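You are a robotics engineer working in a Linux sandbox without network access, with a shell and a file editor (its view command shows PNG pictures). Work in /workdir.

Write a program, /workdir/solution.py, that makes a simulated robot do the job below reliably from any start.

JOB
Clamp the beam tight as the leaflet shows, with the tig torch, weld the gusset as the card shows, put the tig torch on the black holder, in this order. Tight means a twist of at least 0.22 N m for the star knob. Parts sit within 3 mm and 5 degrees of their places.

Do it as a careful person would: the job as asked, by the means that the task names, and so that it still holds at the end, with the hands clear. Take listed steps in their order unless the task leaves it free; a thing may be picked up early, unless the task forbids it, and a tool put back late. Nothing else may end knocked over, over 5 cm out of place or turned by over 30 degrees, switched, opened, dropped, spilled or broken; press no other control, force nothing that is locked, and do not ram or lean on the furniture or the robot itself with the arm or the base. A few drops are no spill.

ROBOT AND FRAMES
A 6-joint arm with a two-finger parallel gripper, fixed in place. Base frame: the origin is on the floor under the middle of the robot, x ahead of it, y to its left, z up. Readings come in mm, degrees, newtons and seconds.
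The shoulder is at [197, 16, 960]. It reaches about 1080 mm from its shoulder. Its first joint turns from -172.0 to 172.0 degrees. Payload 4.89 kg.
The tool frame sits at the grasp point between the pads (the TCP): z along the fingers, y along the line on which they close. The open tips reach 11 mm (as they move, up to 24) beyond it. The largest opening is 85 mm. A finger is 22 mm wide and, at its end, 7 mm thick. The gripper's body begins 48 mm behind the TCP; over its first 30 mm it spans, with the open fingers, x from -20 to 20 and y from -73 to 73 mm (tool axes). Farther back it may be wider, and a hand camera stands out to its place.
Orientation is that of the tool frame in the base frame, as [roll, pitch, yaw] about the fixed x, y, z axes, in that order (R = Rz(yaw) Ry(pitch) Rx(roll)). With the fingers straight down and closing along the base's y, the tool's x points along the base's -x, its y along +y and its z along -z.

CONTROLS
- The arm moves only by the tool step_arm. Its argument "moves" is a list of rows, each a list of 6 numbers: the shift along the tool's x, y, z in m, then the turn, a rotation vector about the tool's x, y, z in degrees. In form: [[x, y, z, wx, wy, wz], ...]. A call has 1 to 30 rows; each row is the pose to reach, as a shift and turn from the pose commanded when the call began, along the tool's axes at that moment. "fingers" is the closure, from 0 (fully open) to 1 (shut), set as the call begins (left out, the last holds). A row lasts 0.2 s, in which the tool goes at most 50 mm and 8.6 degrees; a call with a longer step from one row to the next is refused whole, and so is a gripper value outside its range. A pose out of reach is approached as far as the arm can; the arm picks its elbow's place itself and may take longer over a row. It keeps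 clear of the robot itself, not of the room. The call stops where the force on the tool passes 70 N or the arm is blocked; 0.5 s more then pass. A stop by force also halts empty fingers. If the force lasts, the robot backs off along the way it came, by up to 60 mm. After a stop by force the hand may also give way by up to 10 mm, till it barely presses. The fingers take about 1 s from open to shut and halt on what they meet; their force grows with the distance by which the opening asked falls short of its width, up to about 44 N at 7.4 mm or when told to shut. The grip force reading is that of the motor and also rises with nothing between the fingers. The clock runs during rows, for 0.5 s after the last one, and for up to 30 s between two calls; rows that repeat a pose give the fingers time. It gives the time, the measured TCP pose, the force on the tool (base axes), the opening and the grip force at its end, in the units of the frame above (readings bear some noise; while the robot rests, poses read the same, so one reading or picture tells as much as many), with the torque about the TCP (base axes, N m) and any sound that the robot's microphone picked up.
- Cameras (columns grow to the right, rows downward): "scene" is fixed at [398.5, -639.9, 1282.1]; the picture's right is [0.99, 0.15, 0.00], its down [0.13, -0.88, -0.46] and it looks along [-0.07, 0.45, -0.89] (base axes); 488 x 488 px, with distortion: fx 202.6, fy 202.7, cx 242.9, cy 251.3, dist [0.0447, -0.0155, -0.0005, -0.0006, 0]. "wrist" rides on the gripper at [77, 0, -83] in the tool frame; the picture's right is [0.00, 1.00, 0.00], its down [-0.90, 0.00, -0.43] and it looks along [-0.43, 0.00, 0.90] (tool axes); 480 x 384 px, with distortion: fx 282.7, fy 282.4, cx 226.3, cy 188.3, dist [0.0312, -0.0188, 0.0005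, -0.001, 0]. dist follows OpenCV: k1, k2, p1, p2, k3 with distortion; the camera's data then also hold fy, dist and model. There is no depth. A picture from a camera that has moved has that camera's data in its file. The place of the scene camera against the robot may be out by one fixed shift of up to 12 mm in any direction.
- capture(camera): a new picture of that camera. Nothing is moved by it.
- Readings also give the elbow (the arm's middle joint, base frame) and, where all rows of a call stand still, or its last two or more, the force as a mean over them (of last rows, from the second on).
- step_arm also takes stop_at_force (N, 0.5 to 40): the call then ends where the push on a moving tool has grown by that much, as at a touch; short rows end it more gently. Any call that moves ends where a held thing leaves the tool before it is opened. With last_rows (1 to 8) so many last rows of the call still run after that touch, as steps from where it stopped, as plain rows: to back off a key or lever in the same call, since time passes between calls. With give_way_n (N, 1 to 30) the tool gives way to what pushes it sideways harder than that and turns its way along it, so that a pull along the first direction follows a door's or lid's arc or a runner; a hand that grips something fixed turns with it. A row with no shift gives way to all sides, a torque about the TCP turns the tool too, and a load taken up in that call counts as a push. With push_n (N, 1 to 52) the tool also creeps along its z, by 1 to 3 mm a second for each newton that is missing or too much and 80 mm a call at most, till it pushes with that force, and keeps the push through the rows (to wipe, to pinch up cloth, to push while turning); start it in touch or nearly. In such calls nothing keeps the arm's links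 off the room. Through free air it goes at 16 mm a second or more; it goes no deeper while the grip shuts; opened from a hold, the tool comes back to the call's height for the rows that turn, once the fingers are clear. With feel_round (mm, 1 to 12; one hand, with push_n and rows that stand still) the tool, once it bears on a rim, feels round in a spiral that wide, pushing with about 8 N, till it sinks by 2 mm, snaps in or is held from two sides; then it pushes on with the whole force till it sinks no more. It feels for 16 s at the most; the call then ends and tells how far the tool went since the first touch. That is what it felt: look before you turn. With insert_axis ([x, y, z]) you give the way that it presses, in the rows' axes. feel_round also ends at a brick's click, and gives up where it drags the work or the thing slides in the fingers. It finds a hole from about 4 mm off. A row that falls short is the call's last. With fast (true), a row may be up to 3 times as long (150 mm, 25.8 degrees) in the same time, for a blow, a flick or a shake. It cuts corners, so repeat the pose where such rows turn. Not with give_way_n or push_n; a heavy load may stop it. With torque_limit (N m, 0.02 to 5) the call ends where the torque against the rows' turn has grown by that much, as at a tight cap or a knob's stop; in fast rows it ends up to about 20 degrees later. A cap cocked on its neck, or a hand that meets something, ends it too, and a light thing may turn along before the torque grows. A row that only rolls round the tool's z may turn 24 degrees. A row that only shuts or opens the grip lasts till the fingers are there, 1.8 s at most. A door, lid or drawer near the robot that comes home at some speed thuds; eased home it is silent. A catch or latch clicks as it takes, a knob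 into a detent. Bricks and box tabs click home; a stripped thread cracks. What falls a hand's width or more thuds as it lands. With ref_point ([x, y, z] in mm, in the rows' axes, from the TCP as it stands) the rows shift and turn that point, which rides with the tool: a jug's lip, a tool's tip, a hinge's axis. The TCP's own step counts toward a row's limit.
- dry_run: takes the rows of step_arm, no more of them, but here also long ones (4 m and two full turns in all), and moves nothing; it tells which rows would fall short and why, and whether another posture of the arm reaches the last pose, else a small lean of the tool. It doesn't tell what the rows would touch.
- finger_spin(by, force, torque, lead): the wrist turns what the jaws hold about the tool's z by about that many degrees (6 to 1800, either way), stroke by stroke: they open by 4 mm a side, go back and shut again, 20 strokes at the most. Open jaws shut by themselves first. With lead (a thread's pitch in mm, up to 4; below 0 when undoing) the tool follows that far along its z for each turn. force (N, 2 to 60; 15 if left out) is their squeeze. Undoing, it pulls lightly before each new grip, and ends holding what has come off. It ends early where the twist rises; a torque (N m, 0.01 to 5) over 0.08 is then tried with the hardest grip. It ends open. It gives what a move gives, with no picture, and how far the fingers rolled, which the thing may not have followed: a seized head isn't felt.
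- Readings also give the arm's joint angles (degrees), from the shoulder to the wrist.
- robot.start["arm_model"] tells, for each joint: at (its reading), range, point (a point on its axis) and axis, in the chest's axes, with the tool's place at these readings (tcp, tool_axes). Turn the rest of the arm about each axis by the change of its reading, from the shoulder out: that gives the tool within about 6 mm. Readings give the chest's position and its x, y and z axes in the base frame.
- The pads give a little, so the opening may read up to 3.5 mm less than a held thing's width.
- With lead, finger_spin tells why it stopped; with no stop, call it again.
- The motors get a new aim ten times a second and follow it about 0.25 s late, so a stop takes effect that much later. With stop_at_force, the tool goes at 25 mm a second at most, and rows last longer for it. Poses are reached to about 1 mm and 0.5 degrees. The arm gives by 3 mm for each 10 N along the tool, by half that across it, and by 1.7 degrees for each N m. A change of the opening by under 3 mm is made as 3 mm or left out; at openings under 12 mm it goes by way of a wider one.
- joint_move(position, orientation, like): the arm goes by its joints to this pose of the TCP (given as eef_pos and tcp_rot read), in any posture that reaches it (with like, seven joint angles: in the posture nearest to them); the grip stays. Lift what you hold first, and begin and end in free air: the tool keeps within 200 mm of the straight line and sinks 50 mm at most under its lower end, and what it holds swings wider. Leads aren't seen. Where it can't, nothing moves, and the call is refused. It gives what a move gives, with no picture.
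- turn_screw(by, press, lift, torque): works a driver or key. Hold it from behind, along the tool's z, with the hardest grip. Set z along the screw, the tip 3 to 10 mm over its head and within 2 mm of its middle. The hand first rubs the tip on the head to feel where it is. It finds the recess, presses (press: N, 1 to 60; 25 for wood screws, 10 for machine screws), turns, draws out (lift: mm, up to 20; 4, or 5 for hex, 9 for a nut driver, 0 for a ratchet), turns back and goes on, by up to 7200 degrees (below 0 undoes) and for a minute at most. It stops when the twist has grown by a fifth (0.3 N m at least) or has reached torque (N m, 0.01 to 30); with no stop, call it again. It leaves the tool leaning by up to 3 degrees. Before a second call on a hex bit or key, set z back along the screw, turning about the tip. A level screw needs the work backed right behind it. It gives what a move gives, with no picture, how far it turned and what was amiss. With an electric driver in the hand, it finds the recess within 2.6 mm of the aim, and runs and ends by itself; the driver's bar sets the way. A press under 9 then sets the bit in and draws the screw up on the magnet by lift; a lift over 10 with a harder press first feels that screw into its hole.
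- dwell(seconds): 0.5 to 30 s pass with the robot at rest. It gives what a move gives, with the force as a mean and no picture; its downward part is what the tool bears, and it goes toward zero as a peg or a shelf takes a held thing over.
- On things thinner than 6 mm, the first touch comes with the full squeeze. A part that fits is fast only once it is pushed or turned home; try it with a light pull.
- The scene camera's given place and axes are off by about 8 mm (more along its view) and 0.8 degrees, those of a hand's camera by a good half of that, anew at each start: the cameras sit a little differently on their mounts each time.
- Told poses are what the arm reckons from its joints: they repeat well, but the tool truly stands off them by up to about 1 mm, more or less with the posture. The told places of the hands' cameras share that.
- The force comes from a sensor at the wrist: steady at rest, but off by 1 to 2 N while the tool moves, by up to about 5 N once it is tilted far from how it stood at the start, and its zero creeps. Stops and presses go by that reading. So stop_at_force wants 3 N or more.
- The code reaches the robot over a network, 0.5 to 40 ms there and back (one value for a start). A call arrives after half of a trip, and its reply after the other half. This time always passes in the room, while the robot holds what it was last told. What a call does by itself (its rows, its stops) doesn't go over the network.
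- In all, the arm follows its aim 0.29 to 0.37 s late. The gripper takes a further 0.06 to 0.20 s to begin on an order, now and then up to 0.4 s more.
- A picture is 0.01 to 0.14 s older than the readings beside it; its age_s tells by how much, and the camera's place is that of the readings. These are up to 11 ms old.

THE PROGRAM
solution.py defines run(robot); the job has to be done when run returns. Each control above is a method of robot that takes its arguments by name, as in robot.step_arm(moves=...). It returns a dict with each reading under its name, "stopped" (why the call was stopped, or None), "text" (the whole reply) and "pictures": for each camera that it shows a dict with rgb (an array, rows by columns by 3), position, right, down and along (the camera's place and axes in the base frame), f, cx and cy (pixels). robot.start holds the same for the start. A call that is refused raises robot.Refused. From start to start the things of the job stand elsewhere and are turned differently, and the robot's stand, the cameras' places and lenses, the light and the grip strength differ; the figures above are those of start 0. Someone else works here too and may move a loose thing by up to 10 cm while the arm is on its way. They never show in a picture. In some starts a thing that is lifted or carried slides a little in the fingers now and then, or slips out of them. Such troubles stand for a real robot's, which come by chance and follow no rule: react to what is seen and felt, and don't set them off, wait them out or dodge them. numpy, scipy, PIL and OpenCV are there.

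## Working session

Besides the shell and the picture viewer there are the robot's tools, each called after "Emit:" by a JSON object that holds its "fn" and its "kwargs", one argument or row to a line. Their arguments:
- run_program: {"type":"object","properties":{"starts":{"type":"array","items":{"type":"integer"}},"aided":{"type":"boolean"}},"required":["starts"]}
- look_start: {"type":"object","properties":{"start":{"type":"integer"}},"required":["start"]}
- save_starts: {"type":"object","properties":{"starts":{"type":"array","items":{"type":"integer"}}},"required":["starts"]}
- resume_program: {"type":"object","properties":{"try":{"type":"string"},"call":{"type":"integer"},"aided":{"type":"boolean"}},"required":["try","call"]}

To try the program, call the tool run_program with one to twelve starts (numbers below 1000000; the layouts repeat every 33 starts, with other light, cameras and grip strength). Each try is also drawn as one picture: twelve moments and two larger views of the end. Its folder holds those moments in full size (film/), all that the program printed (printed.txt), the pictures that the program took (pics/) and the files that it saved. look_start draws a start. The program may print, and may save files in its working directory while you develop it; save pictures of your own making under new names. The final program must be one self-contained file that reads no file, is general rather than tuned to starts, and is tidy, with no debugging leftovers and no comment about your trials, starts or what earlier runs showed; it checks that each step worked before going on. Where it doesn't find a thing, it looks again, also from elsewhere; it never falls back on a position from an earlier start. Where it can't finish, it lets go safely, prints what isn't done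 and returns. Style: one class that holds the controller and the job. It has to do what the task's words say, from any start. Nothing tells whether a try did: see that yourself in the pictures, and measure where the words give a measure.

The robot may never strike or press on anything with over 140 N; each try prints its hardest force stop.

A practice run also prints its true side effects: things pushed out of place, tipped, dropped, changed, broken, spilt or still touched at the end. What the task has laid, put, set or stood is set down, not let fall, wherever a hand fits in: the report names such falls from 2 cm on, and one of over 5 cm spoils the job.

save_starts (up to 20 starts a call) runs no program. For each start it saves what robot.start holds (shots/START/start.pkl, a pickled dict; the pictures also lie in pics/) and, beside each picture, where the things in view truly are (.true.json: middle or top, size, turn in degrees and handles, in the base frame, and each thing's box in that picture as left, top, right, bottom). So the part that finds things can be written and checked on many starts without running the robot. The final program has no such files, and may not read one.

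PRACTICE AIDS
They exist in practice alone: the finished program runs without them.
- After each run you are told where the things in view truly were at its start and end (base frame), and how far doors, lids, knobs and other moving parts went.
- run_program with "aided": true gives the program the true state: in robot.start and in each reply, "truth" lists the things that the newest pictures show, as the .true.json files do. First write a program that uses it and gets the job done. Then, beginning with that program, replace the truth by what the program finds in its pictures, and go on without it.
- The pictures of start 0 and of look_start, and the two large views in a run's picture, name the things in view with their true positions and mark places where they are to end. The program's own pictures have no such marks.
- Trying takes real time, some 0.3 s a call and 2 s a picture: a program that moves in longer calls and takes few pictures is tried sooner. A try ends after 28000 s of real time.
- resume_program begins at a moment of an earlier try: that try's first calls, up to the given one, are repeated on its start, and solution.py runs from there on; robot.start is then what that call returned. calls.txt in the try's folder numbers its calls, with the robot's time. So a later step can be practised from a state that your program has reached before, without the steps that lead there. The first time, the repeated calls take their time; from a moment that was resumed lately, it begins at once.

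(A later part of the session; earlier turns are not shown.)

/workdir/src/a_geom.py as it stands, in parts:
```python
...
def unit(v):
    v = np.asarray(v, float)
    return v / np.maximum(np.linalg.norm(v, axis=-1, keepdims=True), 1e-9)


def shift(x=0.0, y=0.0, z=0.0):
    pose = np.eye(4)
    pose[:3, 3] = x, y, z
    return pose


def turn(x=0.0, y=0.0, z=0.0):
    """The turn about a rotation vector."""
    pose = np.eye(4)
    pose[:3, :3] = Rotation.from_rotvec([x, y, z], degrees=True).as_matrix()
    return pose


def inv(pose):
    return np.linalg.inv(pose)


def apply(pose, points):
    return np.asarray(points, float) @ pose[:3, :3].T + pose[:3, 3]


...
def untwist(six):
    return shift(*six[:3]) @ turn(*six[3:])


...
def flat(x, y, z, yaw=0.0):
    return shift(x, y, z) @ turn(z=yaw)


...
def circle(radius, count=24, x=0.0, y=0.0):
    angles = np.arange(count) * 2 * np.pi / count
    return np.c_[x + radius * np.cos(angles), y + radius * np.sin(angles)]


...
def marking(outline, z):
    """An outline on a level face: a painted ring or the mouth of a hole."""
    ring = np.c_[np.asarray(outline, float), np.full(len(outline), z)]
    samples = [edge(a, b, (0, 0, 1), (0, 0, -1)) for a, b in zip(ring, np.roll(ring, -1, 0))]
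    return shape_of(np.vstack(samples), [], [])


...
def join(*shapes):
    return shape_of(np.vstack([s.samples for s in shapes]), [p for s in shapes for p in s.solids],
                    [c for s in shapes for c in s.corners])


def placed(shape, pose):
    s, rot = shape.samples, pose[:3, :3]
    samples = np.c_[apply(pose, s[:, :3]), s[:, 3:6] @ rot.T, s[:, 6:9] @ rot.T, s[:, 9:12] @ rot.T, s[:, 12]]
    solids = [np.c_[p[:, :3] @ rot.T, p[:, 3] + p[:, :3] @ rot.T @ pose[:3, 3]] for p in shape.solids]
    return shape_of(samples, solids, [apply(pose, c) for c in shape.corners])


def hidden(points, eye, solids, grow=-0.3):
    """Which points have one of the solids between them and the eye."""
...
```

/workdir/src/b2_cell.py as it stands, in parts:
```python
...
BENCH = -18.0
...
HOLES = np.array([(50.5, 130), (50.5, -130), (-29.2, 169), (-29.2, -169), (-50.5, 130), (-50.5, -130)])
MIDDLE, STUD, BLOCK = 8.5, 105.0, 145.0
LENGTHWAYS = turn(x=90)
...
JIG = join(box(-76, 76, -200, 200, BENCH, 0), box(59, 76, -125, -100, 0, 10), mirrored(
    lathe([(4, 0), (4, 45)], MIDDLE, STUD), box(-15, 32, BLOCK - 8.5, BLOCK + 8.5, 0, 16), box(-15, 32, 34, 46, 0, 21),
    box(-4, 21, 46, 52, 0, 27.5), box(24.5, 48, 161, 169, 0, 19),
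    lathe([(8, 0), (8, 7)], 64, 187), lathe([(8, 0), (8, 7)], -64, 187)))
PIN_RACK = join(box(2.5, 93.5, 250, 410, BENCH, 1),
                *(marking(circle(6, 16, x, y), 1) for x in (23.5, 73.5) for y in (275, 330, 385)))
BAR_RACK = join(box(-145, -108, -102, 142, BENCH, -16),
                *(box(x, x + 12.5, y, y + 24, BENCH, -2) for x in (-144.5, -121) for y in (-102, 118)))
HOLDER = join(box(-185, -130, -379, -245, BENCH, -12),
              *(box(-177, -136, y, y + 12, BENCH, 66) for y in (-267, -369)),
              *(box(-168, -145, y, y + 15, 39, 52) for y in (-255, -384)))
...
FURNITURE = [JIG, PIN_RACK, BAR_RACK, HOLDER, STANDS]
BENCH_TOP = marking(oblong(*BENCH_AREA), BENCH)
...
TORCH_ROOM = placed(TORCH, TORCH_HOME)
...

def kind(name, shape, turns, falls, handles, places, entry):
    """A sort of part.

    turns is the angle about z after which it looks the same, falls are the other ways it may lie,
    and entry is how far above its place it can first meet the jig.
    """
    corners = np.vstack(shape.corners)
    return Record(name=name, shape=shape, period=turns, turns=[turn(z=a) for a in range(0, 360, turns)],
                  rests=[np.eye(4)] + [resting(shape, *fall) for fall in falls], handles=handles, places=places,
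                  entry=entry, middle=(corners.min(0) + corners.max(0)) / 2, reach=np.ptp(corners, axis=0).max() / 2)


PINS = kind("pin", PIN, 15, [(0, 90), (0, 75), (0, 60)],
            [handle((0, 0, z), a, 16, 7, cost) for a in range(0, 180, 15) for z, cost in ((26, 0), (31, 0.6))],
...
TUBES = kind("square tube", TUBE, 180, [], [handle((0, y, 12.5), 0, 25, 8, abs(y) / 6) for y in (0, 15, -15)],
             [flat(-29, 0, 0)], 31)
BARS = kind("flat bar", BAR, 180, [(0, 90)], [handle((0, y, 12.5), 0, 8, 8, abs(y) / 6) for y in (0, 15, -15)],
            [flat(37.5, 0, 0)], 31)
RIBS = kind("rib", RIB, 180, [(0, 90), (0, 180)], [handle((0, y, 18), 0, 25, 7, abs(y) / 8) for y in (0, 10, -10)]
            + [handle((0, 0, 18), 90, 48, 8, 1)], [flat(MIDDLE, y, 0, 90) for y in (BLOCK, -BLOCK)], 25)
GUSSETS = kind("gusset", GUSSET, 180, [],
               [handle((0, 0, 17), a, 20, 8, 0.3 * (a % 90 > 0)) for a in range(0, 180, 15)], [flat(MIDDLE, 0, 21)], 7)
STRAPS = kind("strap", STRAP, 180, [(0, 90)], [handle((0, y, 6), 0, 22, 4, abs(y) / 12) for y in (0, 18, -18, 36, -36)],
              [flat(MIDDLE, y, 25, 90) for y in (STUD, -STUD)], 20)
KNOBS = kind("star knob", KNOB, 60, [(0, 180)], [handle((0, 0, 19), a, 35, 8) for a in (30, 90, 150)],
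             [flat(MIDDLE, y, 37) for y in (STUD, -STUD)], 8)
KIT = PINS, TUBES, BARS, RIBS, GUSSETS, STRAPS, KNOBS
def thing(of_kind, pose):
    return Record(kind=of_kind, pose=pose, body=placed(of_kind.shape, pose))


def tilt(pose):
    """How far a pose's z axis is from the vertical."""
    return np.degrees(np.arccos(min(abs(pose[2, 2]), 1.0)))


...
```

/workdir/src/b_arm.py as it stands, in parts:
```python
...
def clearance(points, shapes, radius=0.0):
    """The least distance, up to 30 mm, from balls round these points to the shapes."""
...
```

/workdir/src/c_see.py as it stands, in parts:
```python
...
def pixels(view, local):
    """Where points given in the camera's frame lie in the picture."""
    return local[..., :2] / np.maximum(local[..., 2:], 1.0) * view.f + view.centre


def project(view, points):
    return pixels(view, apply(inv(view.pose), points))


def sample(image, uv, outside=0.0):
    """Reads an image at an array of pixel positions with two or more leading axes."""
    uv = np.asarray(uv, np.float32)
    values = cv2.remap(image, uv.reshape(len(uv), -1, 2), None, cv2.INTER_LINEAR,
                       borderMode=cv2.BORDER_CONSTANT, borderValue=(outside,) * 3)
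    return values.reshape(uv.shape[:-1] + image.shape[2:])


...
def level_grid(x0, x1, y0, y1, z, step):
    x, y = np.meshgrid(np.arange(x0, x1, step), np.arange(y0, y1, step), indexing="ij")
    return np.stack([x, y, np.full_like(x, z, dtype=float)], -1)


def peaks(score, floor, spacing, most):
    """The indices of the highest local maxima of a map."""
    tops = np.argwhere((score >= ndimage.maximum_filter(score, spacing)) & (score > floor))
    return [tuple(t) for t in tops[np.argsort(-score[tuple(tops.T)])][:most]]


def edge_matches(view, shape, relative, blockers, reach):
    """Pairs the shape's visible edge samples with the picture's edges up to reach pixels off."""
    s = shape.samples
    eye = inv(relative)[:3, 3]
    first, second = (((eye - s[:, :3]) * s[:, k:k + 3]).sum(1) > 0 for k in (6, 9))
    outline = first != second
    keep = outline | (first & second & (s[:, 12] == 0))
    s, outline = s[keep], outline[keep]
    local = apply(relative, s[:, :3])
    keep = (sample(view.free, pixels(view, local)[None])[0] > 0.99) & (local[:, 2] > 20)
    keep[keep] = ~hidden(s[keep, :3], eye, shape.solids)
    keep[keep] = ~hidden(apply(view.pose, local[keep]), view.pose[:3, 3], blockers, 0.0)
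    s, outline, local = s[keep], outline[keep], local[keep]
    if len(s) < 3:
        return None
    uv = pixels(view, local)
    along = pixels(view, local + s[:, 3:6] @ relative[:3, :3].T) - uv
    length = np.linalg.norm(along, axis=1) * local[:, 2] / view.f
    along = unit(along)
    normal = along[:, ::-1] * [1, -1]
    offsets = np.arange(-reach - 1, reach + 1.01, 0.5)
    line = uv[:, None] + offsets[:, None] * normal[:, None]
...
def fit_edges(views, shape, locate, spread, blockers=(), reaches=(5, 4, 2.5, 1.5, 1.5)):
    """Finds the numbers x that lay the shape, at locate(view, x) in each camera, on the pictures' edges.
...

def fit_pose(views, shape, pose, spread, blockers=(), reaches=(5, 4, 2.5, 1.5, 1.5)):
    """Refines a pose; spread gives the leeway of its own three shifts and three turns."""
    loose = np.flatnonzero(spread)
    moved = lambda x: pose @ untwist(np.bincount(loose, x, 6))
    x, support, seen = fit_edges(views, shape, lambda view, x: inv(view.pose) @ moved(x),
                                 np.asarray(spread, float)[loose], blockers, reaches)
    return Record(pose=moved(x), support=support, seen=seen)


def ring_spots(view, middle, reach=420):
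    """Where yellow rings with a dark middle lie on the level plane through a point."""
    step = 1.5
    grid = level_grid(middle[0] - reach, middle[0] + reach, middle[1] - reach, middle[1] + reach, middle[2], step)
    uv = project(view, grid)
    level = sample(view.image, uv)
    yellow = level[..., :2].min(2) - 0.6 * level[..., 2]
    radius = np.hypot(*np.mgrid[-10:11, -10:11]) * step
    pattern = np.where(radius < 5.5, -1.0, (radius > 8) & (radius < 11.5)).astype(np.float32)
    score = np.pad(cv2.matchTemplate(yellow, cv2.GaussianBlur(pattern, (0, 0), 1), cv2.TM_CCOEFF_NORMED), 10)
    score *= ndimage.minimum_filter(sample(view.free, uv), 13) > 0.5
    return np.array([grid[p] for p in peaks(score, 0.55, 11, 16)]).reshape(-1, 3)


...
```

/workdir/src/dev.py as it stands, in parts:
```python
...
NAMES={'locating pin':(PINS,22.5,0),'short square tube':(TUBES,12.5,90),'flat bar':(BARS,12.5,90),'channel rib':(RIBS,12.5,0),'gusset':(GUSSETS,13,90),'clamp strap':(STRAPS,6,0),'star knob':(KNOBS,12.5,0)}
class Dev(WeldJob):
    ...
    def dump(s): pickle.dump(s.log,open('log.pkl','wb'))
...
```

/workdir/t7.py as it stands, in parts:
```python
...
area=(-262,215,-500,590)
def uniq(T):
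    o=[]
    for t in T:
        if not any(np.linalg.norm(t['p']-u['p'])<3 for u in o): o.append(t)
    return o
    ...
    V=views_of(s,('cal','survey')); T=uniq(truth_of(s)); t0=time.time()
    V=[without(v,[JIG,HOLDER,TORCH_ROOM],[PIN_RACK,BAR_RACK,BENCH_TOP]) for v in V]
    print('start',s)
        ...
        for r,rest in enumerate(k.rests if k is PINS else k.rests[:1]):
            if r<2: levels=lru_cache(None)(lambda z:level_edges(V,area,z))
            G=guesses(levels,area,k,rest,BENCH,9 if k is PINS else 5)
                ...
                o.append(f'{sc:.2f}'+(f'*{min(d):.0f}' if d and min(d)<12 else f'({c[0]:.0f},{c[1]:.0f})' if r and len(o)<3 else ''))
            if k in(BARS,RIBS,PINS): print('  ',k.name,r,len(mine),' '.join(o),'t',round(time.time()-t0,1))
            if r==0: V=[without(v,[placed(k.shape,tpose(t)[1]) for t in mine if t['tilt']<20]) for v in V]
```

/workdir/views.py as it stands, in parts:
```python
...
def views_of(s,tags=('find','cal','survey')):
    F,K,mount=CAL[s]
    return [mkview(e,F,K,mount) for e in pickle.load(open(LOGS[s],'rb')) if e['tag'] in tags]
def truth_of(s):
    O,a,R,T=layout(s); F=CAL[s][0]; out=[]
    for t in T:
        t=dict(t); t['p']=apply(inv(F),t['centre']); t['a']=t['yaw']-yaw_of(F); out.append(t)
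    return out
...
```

```bash
cd /workdir && python3 - <<'EOF'
s=open('src/b2_cell.py').read()
s=s.replace("def kind(name, shape, turns,","def kind(name, shape, colour, turns,").replace("Record(name=name, shape=shape, period","Record(name=name, shape=shape, colour=colour, period")
for n,c in(('PIN','SHINY'),('TUBE','STEEL'),('BAR','STEEL'),('RIB','STEEL'),('GUSSET','STEEL'),('STRAP','YELLOW'),('KNOB','RED')):
    import re
    s=re.sub(r'(kind\("[a-z ]+", %s), '%n,r'\1, %s, '%c,s)
s=s.replace('PINS = kind(','''# Colours against the bench's grey: log(red / green) and log(blue / green), and how far each may stray.
SHINY, STEEL = (-0.055, 0.04, 0.035, 0.16), (0.075, 0.0, 0.045, 0.07)
YELLOW, RED = (0.07, -0.58, 0.2, 0.24), (0.95, 0.0, 0.4, 0.3)
PINS = kind(''')
open('src/b2_cell.py','w').write(s)
EOF
cat > src/c2_find.py <<'EOF'


CELL, DIRECTIONS, BORDER = 1.5, 8, 112


def bench_grey(views):
    """The colour that the bench has in these pictures."""
    grid = level_grid(-240, 180, -480, 560, BENCH, 12)
    seen = np.vstack([sample(v.image, project(v, grid))[sample(v.free, project(v, grid)) > 0.99] for v in views])
    return np.median(seen / np.maximum(seen.mean(1, keepdims=True), 0.01), 0)


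def likeness(rgb, colour, grey):
    """How near pixels come to a colour, from 0 to 1. A glint counts as shiny metal."""
    red, green, blue = np.moveaxis(np.log(np.maximum(rgb / grey, 0.02)), -1, 0)
    near = np.exp(-((red - green - colour[0]) / colour[2]) ** 2 - ((blue - green - colour[1]) / colour[3]) ** 2)
    return np.where((colour is SHINY) & (blue > 0.33), 1, near * (green > -1.7)).astype(np.float32)


def level_maps(views, area, z, colour, grey):
    """How well the views agree, at each cell of a level, on an edge of each direction and on a colour."""
    grid = level_grid(*area, z, CELL)
    total, weights = np.zeros((DIRECTIONS + 1, *grid.shape[:2]), np.float32), np.full(grid.shape[:2], 0.3, np.float32)
    for view in views:
        local = apply(inv(view.pose), grid[::8, ::8])
        inside = np.argwhere(sample(view.free, pixels(view, local)) * (local[..., 2] < 480) > 0) * 8
        if not len(inside):
            continue
        patch = tuple(slice(max(lo - 8, 0), hi + 8) for lo, hi in zip(inside.min(0), inside.max(0)))
        local = apply(inv(view.pose), grid[patch])
        uv = pixels(view, local)
        level = sample(view.image, uv)
        weight = sample(view.free, uv) * np.minimum(300 / np.linalg.norm(local, axis=2), 1).astype(np.float32) ** 3
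        dx, dy = (cv2.Sobel(level, -1, *order, scale=1 / 8) for order in ((0, 1), (1, 0)))
        xx, yy, xy = (cv2.transform(a * b, np.ones((1, 3))) for a, b in ((dx, dx), (dy, dy), (dx, dy)))
        energy = xx + yy + 1e-9
        strength = weight * np.sqrt(energy) / (np.sqrt(energy) + 0.04)
        for k, angle in enumerate(np.arange(DIRECTIONS) * 2 * np.pi / DIRECTIONS):
            across = 0.5 + (0.5 * (yy - xx) * float(np.cos(angle)) - xy * float(np.sin(angle))) / energy
            total[k][patch] += strength * (across * across) ** 2
        total[-1][patch] += weight * likeness(cv2.blur(level, (2, 2)), colour, grey.astype(np.float32))
        weights[patch] += weight
    return [np.pad(np.round(255 * m / weights).astype(np.uint16), BORDER) for m in total]


def top_edges(shape):
    """60 samples of the level edges that show from above, shared fairly between their directions."""
    s = facing(shape, np.array([0, 0, 5000.0]))[0]
    s = s[np.abs(s[:, 5]) < 0.6]
    group = np.round(np.arctan2(s[:, 4], s[:, 3]) / np.pi * 4).astype(int) % 4
    share = np.cumsum(np.bincount(group)[group] ** -0.5)
    return s[np.searchsorted(share, (np.arange(60) + 0.5) / 60 * share[-1])]


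def guesses(levels, area, of_kind, rest, floor, most):
    """The poses at which a part, lying in one way on a level floor, best matches the maps."""
    s = top_edges(placed(of_kind.shape, rest))
    inner = s[:, :3] - 3 * unit((s[:, 6:9] + s[:, 9:12]) * [1, 1, 0])
    solid = np.flatnonzero(np.abs(s[:, 6:9] + s[:, 9:12]).sum(1) > 0.1)[::2]
    maps = [levels(3 * round((floor + z) / 3)) for z in s[:, 2]]
    rows, columns = np.array(maps[0][0].shape) - 2 * BORDER

    def added(layers, points):
        total = np.zeros((rows, columns), np.uint16)
        for layer, (i, j) in zip(layers, np.round(points[:, :2] / CELL).astype(int) + BORDER):
            total += layer[i:i + rows, j:j + columns]
        return total * np.float32(1 / 255 / len(points))

    best, best_yaw = np.zeros((2, rows, columns), np.float32)
    for yaw in np.arange(0, 360 if tilt(rest) > 1 else of_kind.period, min(170 / of_kind.reach, 15)):
        ways = np.round((np.degrees(np.arctan2(s[:, 4], s[:, 3])) + yaw) / 180 * DIRECTIONS).astype(int) % DIRECTIONS
        edges = added([level[way] for level, way in zip(maps, ways)], apply(turn(z=yaw), s[:, :3]))
        score = edges * (0.2 + added([maps[k][-1] for k in solid], apply(turn(z=yaw), inner[solid])))
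        best_yaw[score > best] = yaw
        best = np.maximum(best, score)
    return [(best[i, j], flat(area[0] + i * CELL, area[2] + j * CELL, floor, best_yaw[i, j]) @ rest)
            for i, j in peaks(best, 0.1, 11, most)]


def without(view, bodies, outlines=()):
    """The view with these bodies, and the edges of those outlines, masked out."""
    mask = np.zeros(view.free.shape, np.uint8)
    for corners in (c for body in bodies for c in body.corners):
        local = apply(inv(view.pose), corners)
        if local[:, 2].min() > 10:
            cv2.fillConvexPoly(mask, cv2.convexHull(pixels(view, local).round().astype(np.int32)), 1)
    for shape in outlines:
        local = apply(inv(view.pose), facing(shape, view.pose[:3, 3])[0][:, :3])
        for uv in pixels(view, local[local[:, 2] > 10]).round().astype(int).tolist():
            cv2.circle(mask, uv, 1, 1, -1)
    return Record(**{**vars(view), "free": view.free * (1 - cv2.dilate(mask, np.ones((3, 3))))})
EOF
python3 - <<'EOF'
s=open('/workdir/src/c_see.py').read()
old=s[s.index('def edge_matches('):s.index('    if len(s) < 3:')]
new='''def facing(shape, eye):
    """The edge samples that show from a point, and which of them are on the outline."""
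    s = shape.samples
    first, second = (((eye - s[:, :3]) * s[:, k:k + 3]).sum(1) > 0 for k in (6, 9))
    keep = (first != second) | (first & second & (s[:, 12] == 0))
    keep[keep] = ~hidden(s[keep, :3], eye, shape.solids)
    return s[keep], (first != second)[keep]


def edge_matches(view, shape, relative, blockers, reach):
    """Pairs the shape's visible edge samples with the picture's edges up to reach pixels off."""
    s, outline = facing(shape, inv(relative)[:3, 3])
    local = apply(relative, s[:, :3])
    keep = (sample(view.free, pixels(view, local)[None])[0] > 0.99) & (local[:, 2] > 20)
    keep[keep] = ~hidden(apply(view.pose, local[keep]), view.pose[:3, 3], blockers, 0.0)
    s, outline, local = s[keep], outline[keep], local[keep]
'''
s=s.replace(old,new)
open('/workdir/src/c_see.py','w').write(s)
s=open('/workdir/t7.py').read()
s=s.replace("level_edges(V,area,z)","level_maps(V,area,z,k.colour,grey)").replace("    V=[without(v,[JIG","    grey=bench_grey(V)\n    V=[without(v,[JIG").replace("if k in(BARS,RIBS,PINS): print","if k in(BARS,PINS) or s==2: print")
open('/workdir/t7.py','w').write(s)
EOF
python3 t7.py 2 34 11 31 13 30 24 20 37 36 17
```

```text
start 2
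   strap 0 2 0.73*1 0.68*1 0.19 0.18 0.17 t 1.4
   star knob 0 2 0.63*1 0.53*0 0.15 t 2.2
   gusset 0 1 0.46*1 0.16 0.15 0.15 0.14 t 4.4
   square tube 0 1 0.55*1 0.36 0.31 0.25 0.24 t 6.6
   flat bar 0 1 0.47*4 0.23 0.14 0.13 0.13 t 8.6
   rib 0 2 0.56*1 0.53*1 0.14 0.14 0.14 t 9.5
   pin 0 6 0.53*1 0.45*1 0.44*1 0.35*1 0.34*0 0.14 0.12 0.12 0.12 t 10.8
   pin 1 6 0.26*2 0.16(190,152) 0.14(-94,62) 0.14 0.14 0.14 0.14 0.12 0.12 t 14.0
   pin 2 6 0.21*2 0.15(188,153) 0.14(-111,58) 0.13 0.12 0.12 0.12 0.11 0.11 t 16.0
   pin 3 6 0.22*6 0.14(193,359) 0.14(186,162) 0.13 0.13 0.12 0.12 0.12 0.11 t 19.3
start 34
   flat bar 0 1 0.41*0 0.33 0.31 0.31 0.31 t 6.7
   pin 0 6 0.47*1 0.46*0 0.43*1 0.41*2 0.29*2 0.12 0.11 t 8.5
   pin 1 6 0.15*8 0.14(144,-164) 0.14(131,-143) 0.12 0.11 0.11 0.11 0.11 0.11 t 11.6
   pin 2 6 0.18*7 0.12(-170,13) 0.12(136,-149) 0.11 0.11 0.11 0.10 0.10 0.10 t 13.4
   pin 3 6 0.22*3 0.16(-172,14) 0.11(133,-455) 0.11 0.11 0.10 0.10 0.10 t 16.6
start 11
   flat bar 0 1 0.62*2 0.50 0.50 0.45 0.45 t 7.9
   pin 0 6 0.54*2 0.46*1 0.43*2 0.40*2 0.37*2 0.13 0.12 0.12 0.12 t 10.0
   pin 1 6 0.37*2 0.14(88,145) 0.14(130,-142) 0.12 0.12 0.12 0.12 0.11 0.11 t 13.1
   pin 2 6 0.31*4 0.14(86,107) 0.12(134,-148) 0.11 0.11 0.10 0.10 0.10 0.10 t 14.8
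   pin 3 6 0.28*10 0.12(-238,-23) 0.12(-238,-107) 0.12 0.12 0.12 0.11 0.11 0.11 t 18.0
start 31
   flat bar 0 1 0.60*1 0.49 0.43 0.41 0.39 t 8.1
   pin 0 6 0.46*1 0.40*1 0.36*1 0.36*2 0.33*1 0.13 0.13 0.13 0.12 t 10.1
   pin 1 6 0.29*1 0.16(-182,126) 0.12(143,-164) 0.12 0.10 0.10 0.10 0.10 0.10 t 13.7
   pin 2 6 0.27*2 0.13(-177,118) 0.10(134,-148) t 15.7
   pin 3 6 0.29*6 0.10(-238,44) t 18.5
start 13
   flat bar 0 1 0.46*2 0.39 0.39 0.37 0.36 t 8.0
   pin 0 6 0.52*1 0.46*1 0.42*1 0.38*1 0.33*1 0.12 0.11 t 9.9
   pin 1 6 0.33*1 0.16(131,-143) 0.16(144,-164) 0.13 0.13 0.13 0.13 0.12 0.12 t 13.4
   pin 2 6 0.29*2 0.13(133,-145) 0.12(185,-479) 0.12 0.12 0.12 0.12 0.12 0.12 t 15.5
   pin 3 6 0.25*6 0.13(134,-454) 0.12(133,-145) 0.12 0.11 0.11 0.10 0.10 0.10 t 18.6
start 30
   flat bar 0 1 0.47*4 0.35 0.33 0.31 0.30 t 8.8
   pin 0 6 0.49*1 0.43*2 0.42*2 0.42*1 0.34*1 0.12 0.12 0.12 0.11 t 10.7
   pin 1 6 0.26*1 0.15(144,-166) 0.15(194,445) 0.15 0.14 0.14 0.13 0.12 0.12 t 14.2
   pin 2 6 0.23*3 0.15(191,451) 0.13(185,429) 0.13 0.12 0.12 0.12 0.12 0.12 t 16.1
   pin 3 6 0.22*7 0.13(196,166) 0.13(186,459) 0.13 0.12 0.12 0.12 0.12 0.11 t 19.0
start 24
   flat bar 0 1 0.44*4 0.33 0.29 0.28 0.26 t 7.7
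   pin 0 6 0.48*1 0.46*1 0.45*2 0.39*1 0.39*2 0.19 0.12 0.12 0.10 t 9.7
   pin 1 6 0.33*1 0.13(130,-142) 0.12(144,-166) 0.11 0.11 0.11 0.10 0.10 0.10 t 12.9
   pin 2 6 0.30*3 0.13(89,52) 0.11(134,-148) 0.11 0.11 t 14.8
   pin 3 6 0.25*7 0.11(137,-455) 0.11(150,-434) 0.10 0.10 t 18.1
start 20
   flat bar 0 1 0.45*3 0.39 0.37 0.33 0.32 t 8.6
   pin 0 6 0.51*1 0.46*2 0.45*1 0.42*1 0.39*1 0.12 0.12 t 11.0
   pin 1 6 0.21*2 0.15(144,-166) 0.15(132,-146) 0.14 0.14 0.13 0.13 0.13 0.13 t 14.8
   pin 2 6 0.20*2 0.13(134,-148) 0.13(146,-165) 0.12 0.12 0.12 0.12 0.12 0.12 t 16.8
   pin 3 6 0.19*7 0.12(142,-469) 0.12(136,-457) 0.12 0.12 0.12 0.12 0.11 0.11 t 20.3
start 37
   flat bar 0 1 0.52*4 0.44 0.30 0.25 0.20 t 9.1
   pin 0 6 0.47*1 0.45*0 0.44*1 0.42*1 0.29*1 0.12 0.12 0.11 0.11 t 11.4
   pin 1 6 0.37*1 0.14(143,-164) 0.13(100,174) 0.12 0.11 0.11 0.11 0.11 0.11 t 15.0
   pin 2 6 0.34*2 0.14(95,175) 0.13(127,173) 0.11 0.11 0.11 0.10 0.10 t 17.1
   pin 3 6 0.32*6 0.11(131,-454) 0.10(127,-143) 0.10 t 20.6
start 36
   flat bar 0 1 0.41*4 0.33 0.30 0.30 0.25 t 9.0
   pin 0 6 0.44*1 0.44*1 0.44*1 0.37*1 0.32*1 0.19*6 t 11.2
   pin 1 6 0.12(144,-162) 0.12(131,-142) 0.11(178,-482) 0.11 0.10 0.10 t 14.9
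   pin 2 6 0.11(136,-149) 0.10(146,-164) 0.10(191,-482) t 16.8
   pin 3 6  t 19.5
start 17
   flat bar 0 1 0.44*1 0.38 0.32 0.30 0.29 t 8.3
   pin 0 6 0.46*2 0.44*2 0.43*1 0.41*1 0.38*1 0.37*1 t 10.4
   pin 1 6 0.12(144,-164) 0.12(131,-143) 0.11(-240,-140) 0.10 0.10 0.10 0.10 0.10 0.10 t 13.6
   pin 2 6 0.11(156,-440) 0.10(146,-442) 0.10(134,-148) t 15.9
   pin 3 6 0.10(-238,-97) 0.10(199,391) 0.10(130,-451) 0.10 0.10 t 19.4
```

```bash
cd /workdir && cat >> src/c2_find.py <<'EOF'


def clear_of(view, points, blockers):
    """Which points the view shows."""
    local = apply(inv(view.pose), points)
    shown = (sample(view.free, pixels(view, local)[None])[0] > 0.99) & (local[:, 2] > 20)
    shown[shown] = ~hidden(points[shown], view.pose[:3, 3], blockers, 0.0)
    return shown


def examine(views, of_kind, pose, spread, others, grey, reaches=(5, 4, 2.5, 1.5, 1.5)):
    """Fits a part to the nearest views, and rates how well its edges and its colour are borne out."""
    middle = apply(pose, of_kind.middle)
    s = of_kind.shape.samples[::3]
    inner = s[:, :3] - 2.5 * unit(s[:, 6:9] + s[:, 9:12])
    views = [v for v in views if clear_of(v, apply(pose, inner), ()).mean() > 0.15]
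    views = sorted(views, key=lambda v: np.linalg.norm(v.pose[:3, 3] - middle))[:7 if of_kind.reach > 100 else 5]
    blockers = [planes for shape in others for planes, (lo, hi) in zip(shape.solids, shape.bounds)
                if np.maximum(lo - middle, middle - hi).max() < of_kind.reach + 70]
    fit = fit_pose(views, of_kind.shape, pose, of_kind.middle, spread, blockers, reaches)
    points = apply(fit.pose, inner)
    colours = [sample(v.image, project(v, points)[None])[0][clear_of(v, points, blockers)] for v in views]
    colours = np.vstack(colours + [np.zeros((1, 3))])
    fit.colour = likeness(colours, of_kind.colour, grey).mean()
    fit.sure = fit.seen > 15 and fit.support > 0.42 and (fit.colour > 0.3 or of_kind is PINS)
    return fit


def leeway(of_kind, pose, slip=3.0):
    """How far a guess at a lying part may be off: three shifts and three turns."""
    if of_kind is PINS:
        return [slip, slip, 2.5] + ([1.0, 1.0, 0] if tilt(pose) < 20 else [12, 12, 0])
    swing = min(150 / of_kind.reach, 10)
    return [slip, slip, 2.0, swing / 3, 2, swing]


def overlap(part, shapes):
    """How deep a part lies in the shapes."""
    return -clearance(part.body.samples[::2, :3], shapes)


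def find_parts(views, area, wanted, known, grey, on_jig=False):
    """Finds up to the wanted number of each kind of part, besides the known things."""
    found, clutter = [], [HOLDER, TORCH_ROOM] + ([] if on_jig else [JIG])
    outlines = [PIN_RACK, BAR_RACK, BENCH_TOP] + ([JIG, RINGS] if on_jig else [])
    views = [without(v, [t.body for t in known] + clutter, outlines) for v in views]
    for of_kind, upright in product((STRAPS, KNOBS, GUSSETS, TUBES, BARS, RIBS, PINS), (True, False)):
        missing = wanted.get(of_kind.name, 0) - sum(t.kind is of_kind for t in found)
        if missing <= 0:
            continue
        clean = [without(v, [t.body for t in found]) for v in views]
        levels = lru_cache(None)(lambda z: level_maps(clean, area, z, of_kind.colour, grey))
        floors = [BENCH] + [BENCH + 5] * (upright and of_kind is PINS) + [0, 24] * on_jig
        options = [g for rest, floor in product(of_kind.rests[:1] if upright else of_kind.rests[1:], floors)
                   for g in guesses(levels, area, of_kind, rest, floor, missing + 2)]
        others = FURNITURE + [t.body for t in known + found]
        fits = [examine(clean, of_kind, pose, leeway(of_kind, pose), (), grey)
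                for _, pose in sorted(options, key=lambda g: -g[0])[:2 * missing + 6]]
        for fit in sorted(fits, key=lambda f: -f.support * (0.5 + f.colour)):
            part = thing(of_kind, fit.pose)
            good = missing and fit.sure and fit.colour > 0.3 and overlap(part, others) < (15 if upright else 4)
            good = good and overlap(part, [t.body for t in known + found]) < 3
            if DEBUG: print('   ', of_kind.name, upright, apply(fit.pose, of_kind.middle).round(), round(tilt(fit.pose)), f'{fit.support:.2f} {fit.colour:.2f} {fit.seen:.0f}', good)
            if good:
                found.append(part)
                missing -= 1
    return found
DEBUG = False
EOF
python3 - <<'EOF'
s=open('/workdir/src/c_see.py').read()
old=s[s.index('def fit_pose('):s.index('def ring_spots(')]
new='''def fit_pose(views, shape, pose, pivot, spread, blockers=(), reaches=(5, 4, 2.5, 1.5, 1.5)):
    """Refines a pose; spread gives the leeway of its own three shifts and of three turns about the pivot."""
    loose = np.flatnonzero(spread)
    moved = lambda x: pose @ shift(*pivot) @ untwist(np.bincount(loose, x, 6)) @ shift(*-pivot)
    x, support, seen = fit_edges(views, shape, lambda view, x: inv(view.pose) @ moved(x),
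                                 np.asarray(spread, float)[loose], blockers, reaches)
    return Record(pose=moved(x), support=support, seen=seen)


'''
s=s.replace(old,new)
open('/workdir/src/c_see.py','w').write(s)
s=open('/workdir/src/b2_cell.py').read()
s=s.replace("MIDDLE, STUD, BLOCK =","RINGS = join(*(marking(circle(radius, 24, x, y), 0) for x, y in HOLES for radius in (5.5, 8.1, 11.4)))\nMIDDLE, STUD, BLOCK =")
open('/workdir/src/b2_cell.py','w').write(s)
EOF
cat > t9.py <<'EOF'
from t7 import *
find_parts.__globals__['DEBUG']=len(sys.argv)==2
out={}
for s in map(int,sys.argv[1:]):
    V=views_of(s,('cal','survey')); T=uniq(truth_of(s)); t0=time.time(); grey=bench_grey(V)
    F=find_parts(V,area,{k.name:len(k.places) for k in KIT},[],grey)
    o=[]
    for t in F:
        c=apply(t.pose,t.kind.middle); d=min([(c-u['p'] for u in T if u['name'] in NAMES and NAMES[u['name']][0] is t.kind)][0],key=np.linalg.norm)
        o.append(f'{t.kind.name[:3]} {np.linalg.norm(d):.1f}'+(f'/t{tilt(t.pose):.0f}' if tilt(t.pose)>1.5 else ''))
    print(s,len(F),' '.join(o),round(time.time()-t0),flush=True)
    pickle.dump([(t.kind.name,t.pose) for t in F],open(f'v/found{s}.pkl','wb'))
EOF
python3 t9.py 2
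```

```text
    strap True [ -79. -310.  -13.] 2 0.86 0.80 565 True
    strap True [136.   0. -13.] 1 0.82 0.77 377 True
    strap True [ -72. -267.  -12.] 3 0.40 0.44 586 0
    strap True [113.  47. -13.] 2 0.37 0.31 471 0
    star knob True [-211. -236.   -5.] 1 0.73 0.80 218 True
    star knob True [  44. -344.   -6.] 2 0.72 0.80 454 True
    star knob True [  27. -339.   -7.] 1 0.31 0.34 389 0
    gusset True [-163.  418.   -4.] 0 0.79 0.43 524 True
    gusset True [-155.  448.   -5.] 1 0.36 0.65 502 0
    gusset True [-192.  215.   -7.] 2 0.28 0.58 686 0
    square tube True [-173.  108.   -6.] 5 0.60 0.76 1109 True
    square tube True [-172.   93.   -6.] 5 0.52 0.74 1078 0
    square tube True [-177.  149.   -5.] 3 0.50 0.64 1132 0
    flat bar True [-127.   20.   -2.] 1 0.60 0.52 1153 True
    flat bar True [-126.  -89.   -1.] 1 0.35 0.31 1223 0
    flat bar True [199. 119.  -0.] 8 0.27 0.11 1291 0
    rib True [-73. 275.  -6.] 2 0.77 0.72 410 True
    rib True [-77. 415.  -6.] 1 0.71 0.79 402 True
    rib True [200. 232. -12.] 1 0.47 0.23 348 0
    rib True [195. 258.  -0.] 3 0.43 0.22 393 0
    pin True [-220.  307.    4.] 0 0.65 0.54 183 True
    pin True [-220.  307.    4.] 1 0.65 0.54 183 True
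    pin True [-118.  208.    4.] 0 0.67 0.48 289 True
    pin True [ -7. 369.   4.] 0 0.63 0.53 205 True
    pin True [ -7. 369.   4.] 0 0.62 0.53 207 True
    pin True [ 17. 443.   4.] 1 0.65 0.43 201 True
    pin True [115. 205.   4.] 1 0.61 0.48 272 0
    pin True [115. 204.   4.] 1 0.61 0.47 271 0
    pin True [-118.  208.    4.] 0 0.62 0.44 250 0
    pin True [ 17. 443.   4.] 1 0.63 0.43 225 0
    pin True [-93.  79.   8.] 0 0.34 0.56 185 0
    pin True [-88.  81.   3.] 1 0.31 0.45 186 0
    pin True [200. 146.   8.] 0 0.31 0.42 320 0
    pin True [-86.  65.   2.] 1 0.28 0.20 187 0
    pin True [-110.   91.   10.] 0 0.26 0.12 126 0
    pin True [-92.  99.   9.] 1 0.21 0.07 189 0
2 15 str 1.6/t2 str 1.6 sta 0.6 sta 0.8/t2 gus 0.2 squ 1.3/t5 fla 0.3 rib 0.8/t2 rib 0.6 pin 0.8 pin 0.8 pin 0.5 pin 0.4 pin 0.2 pin 0.5 14
```

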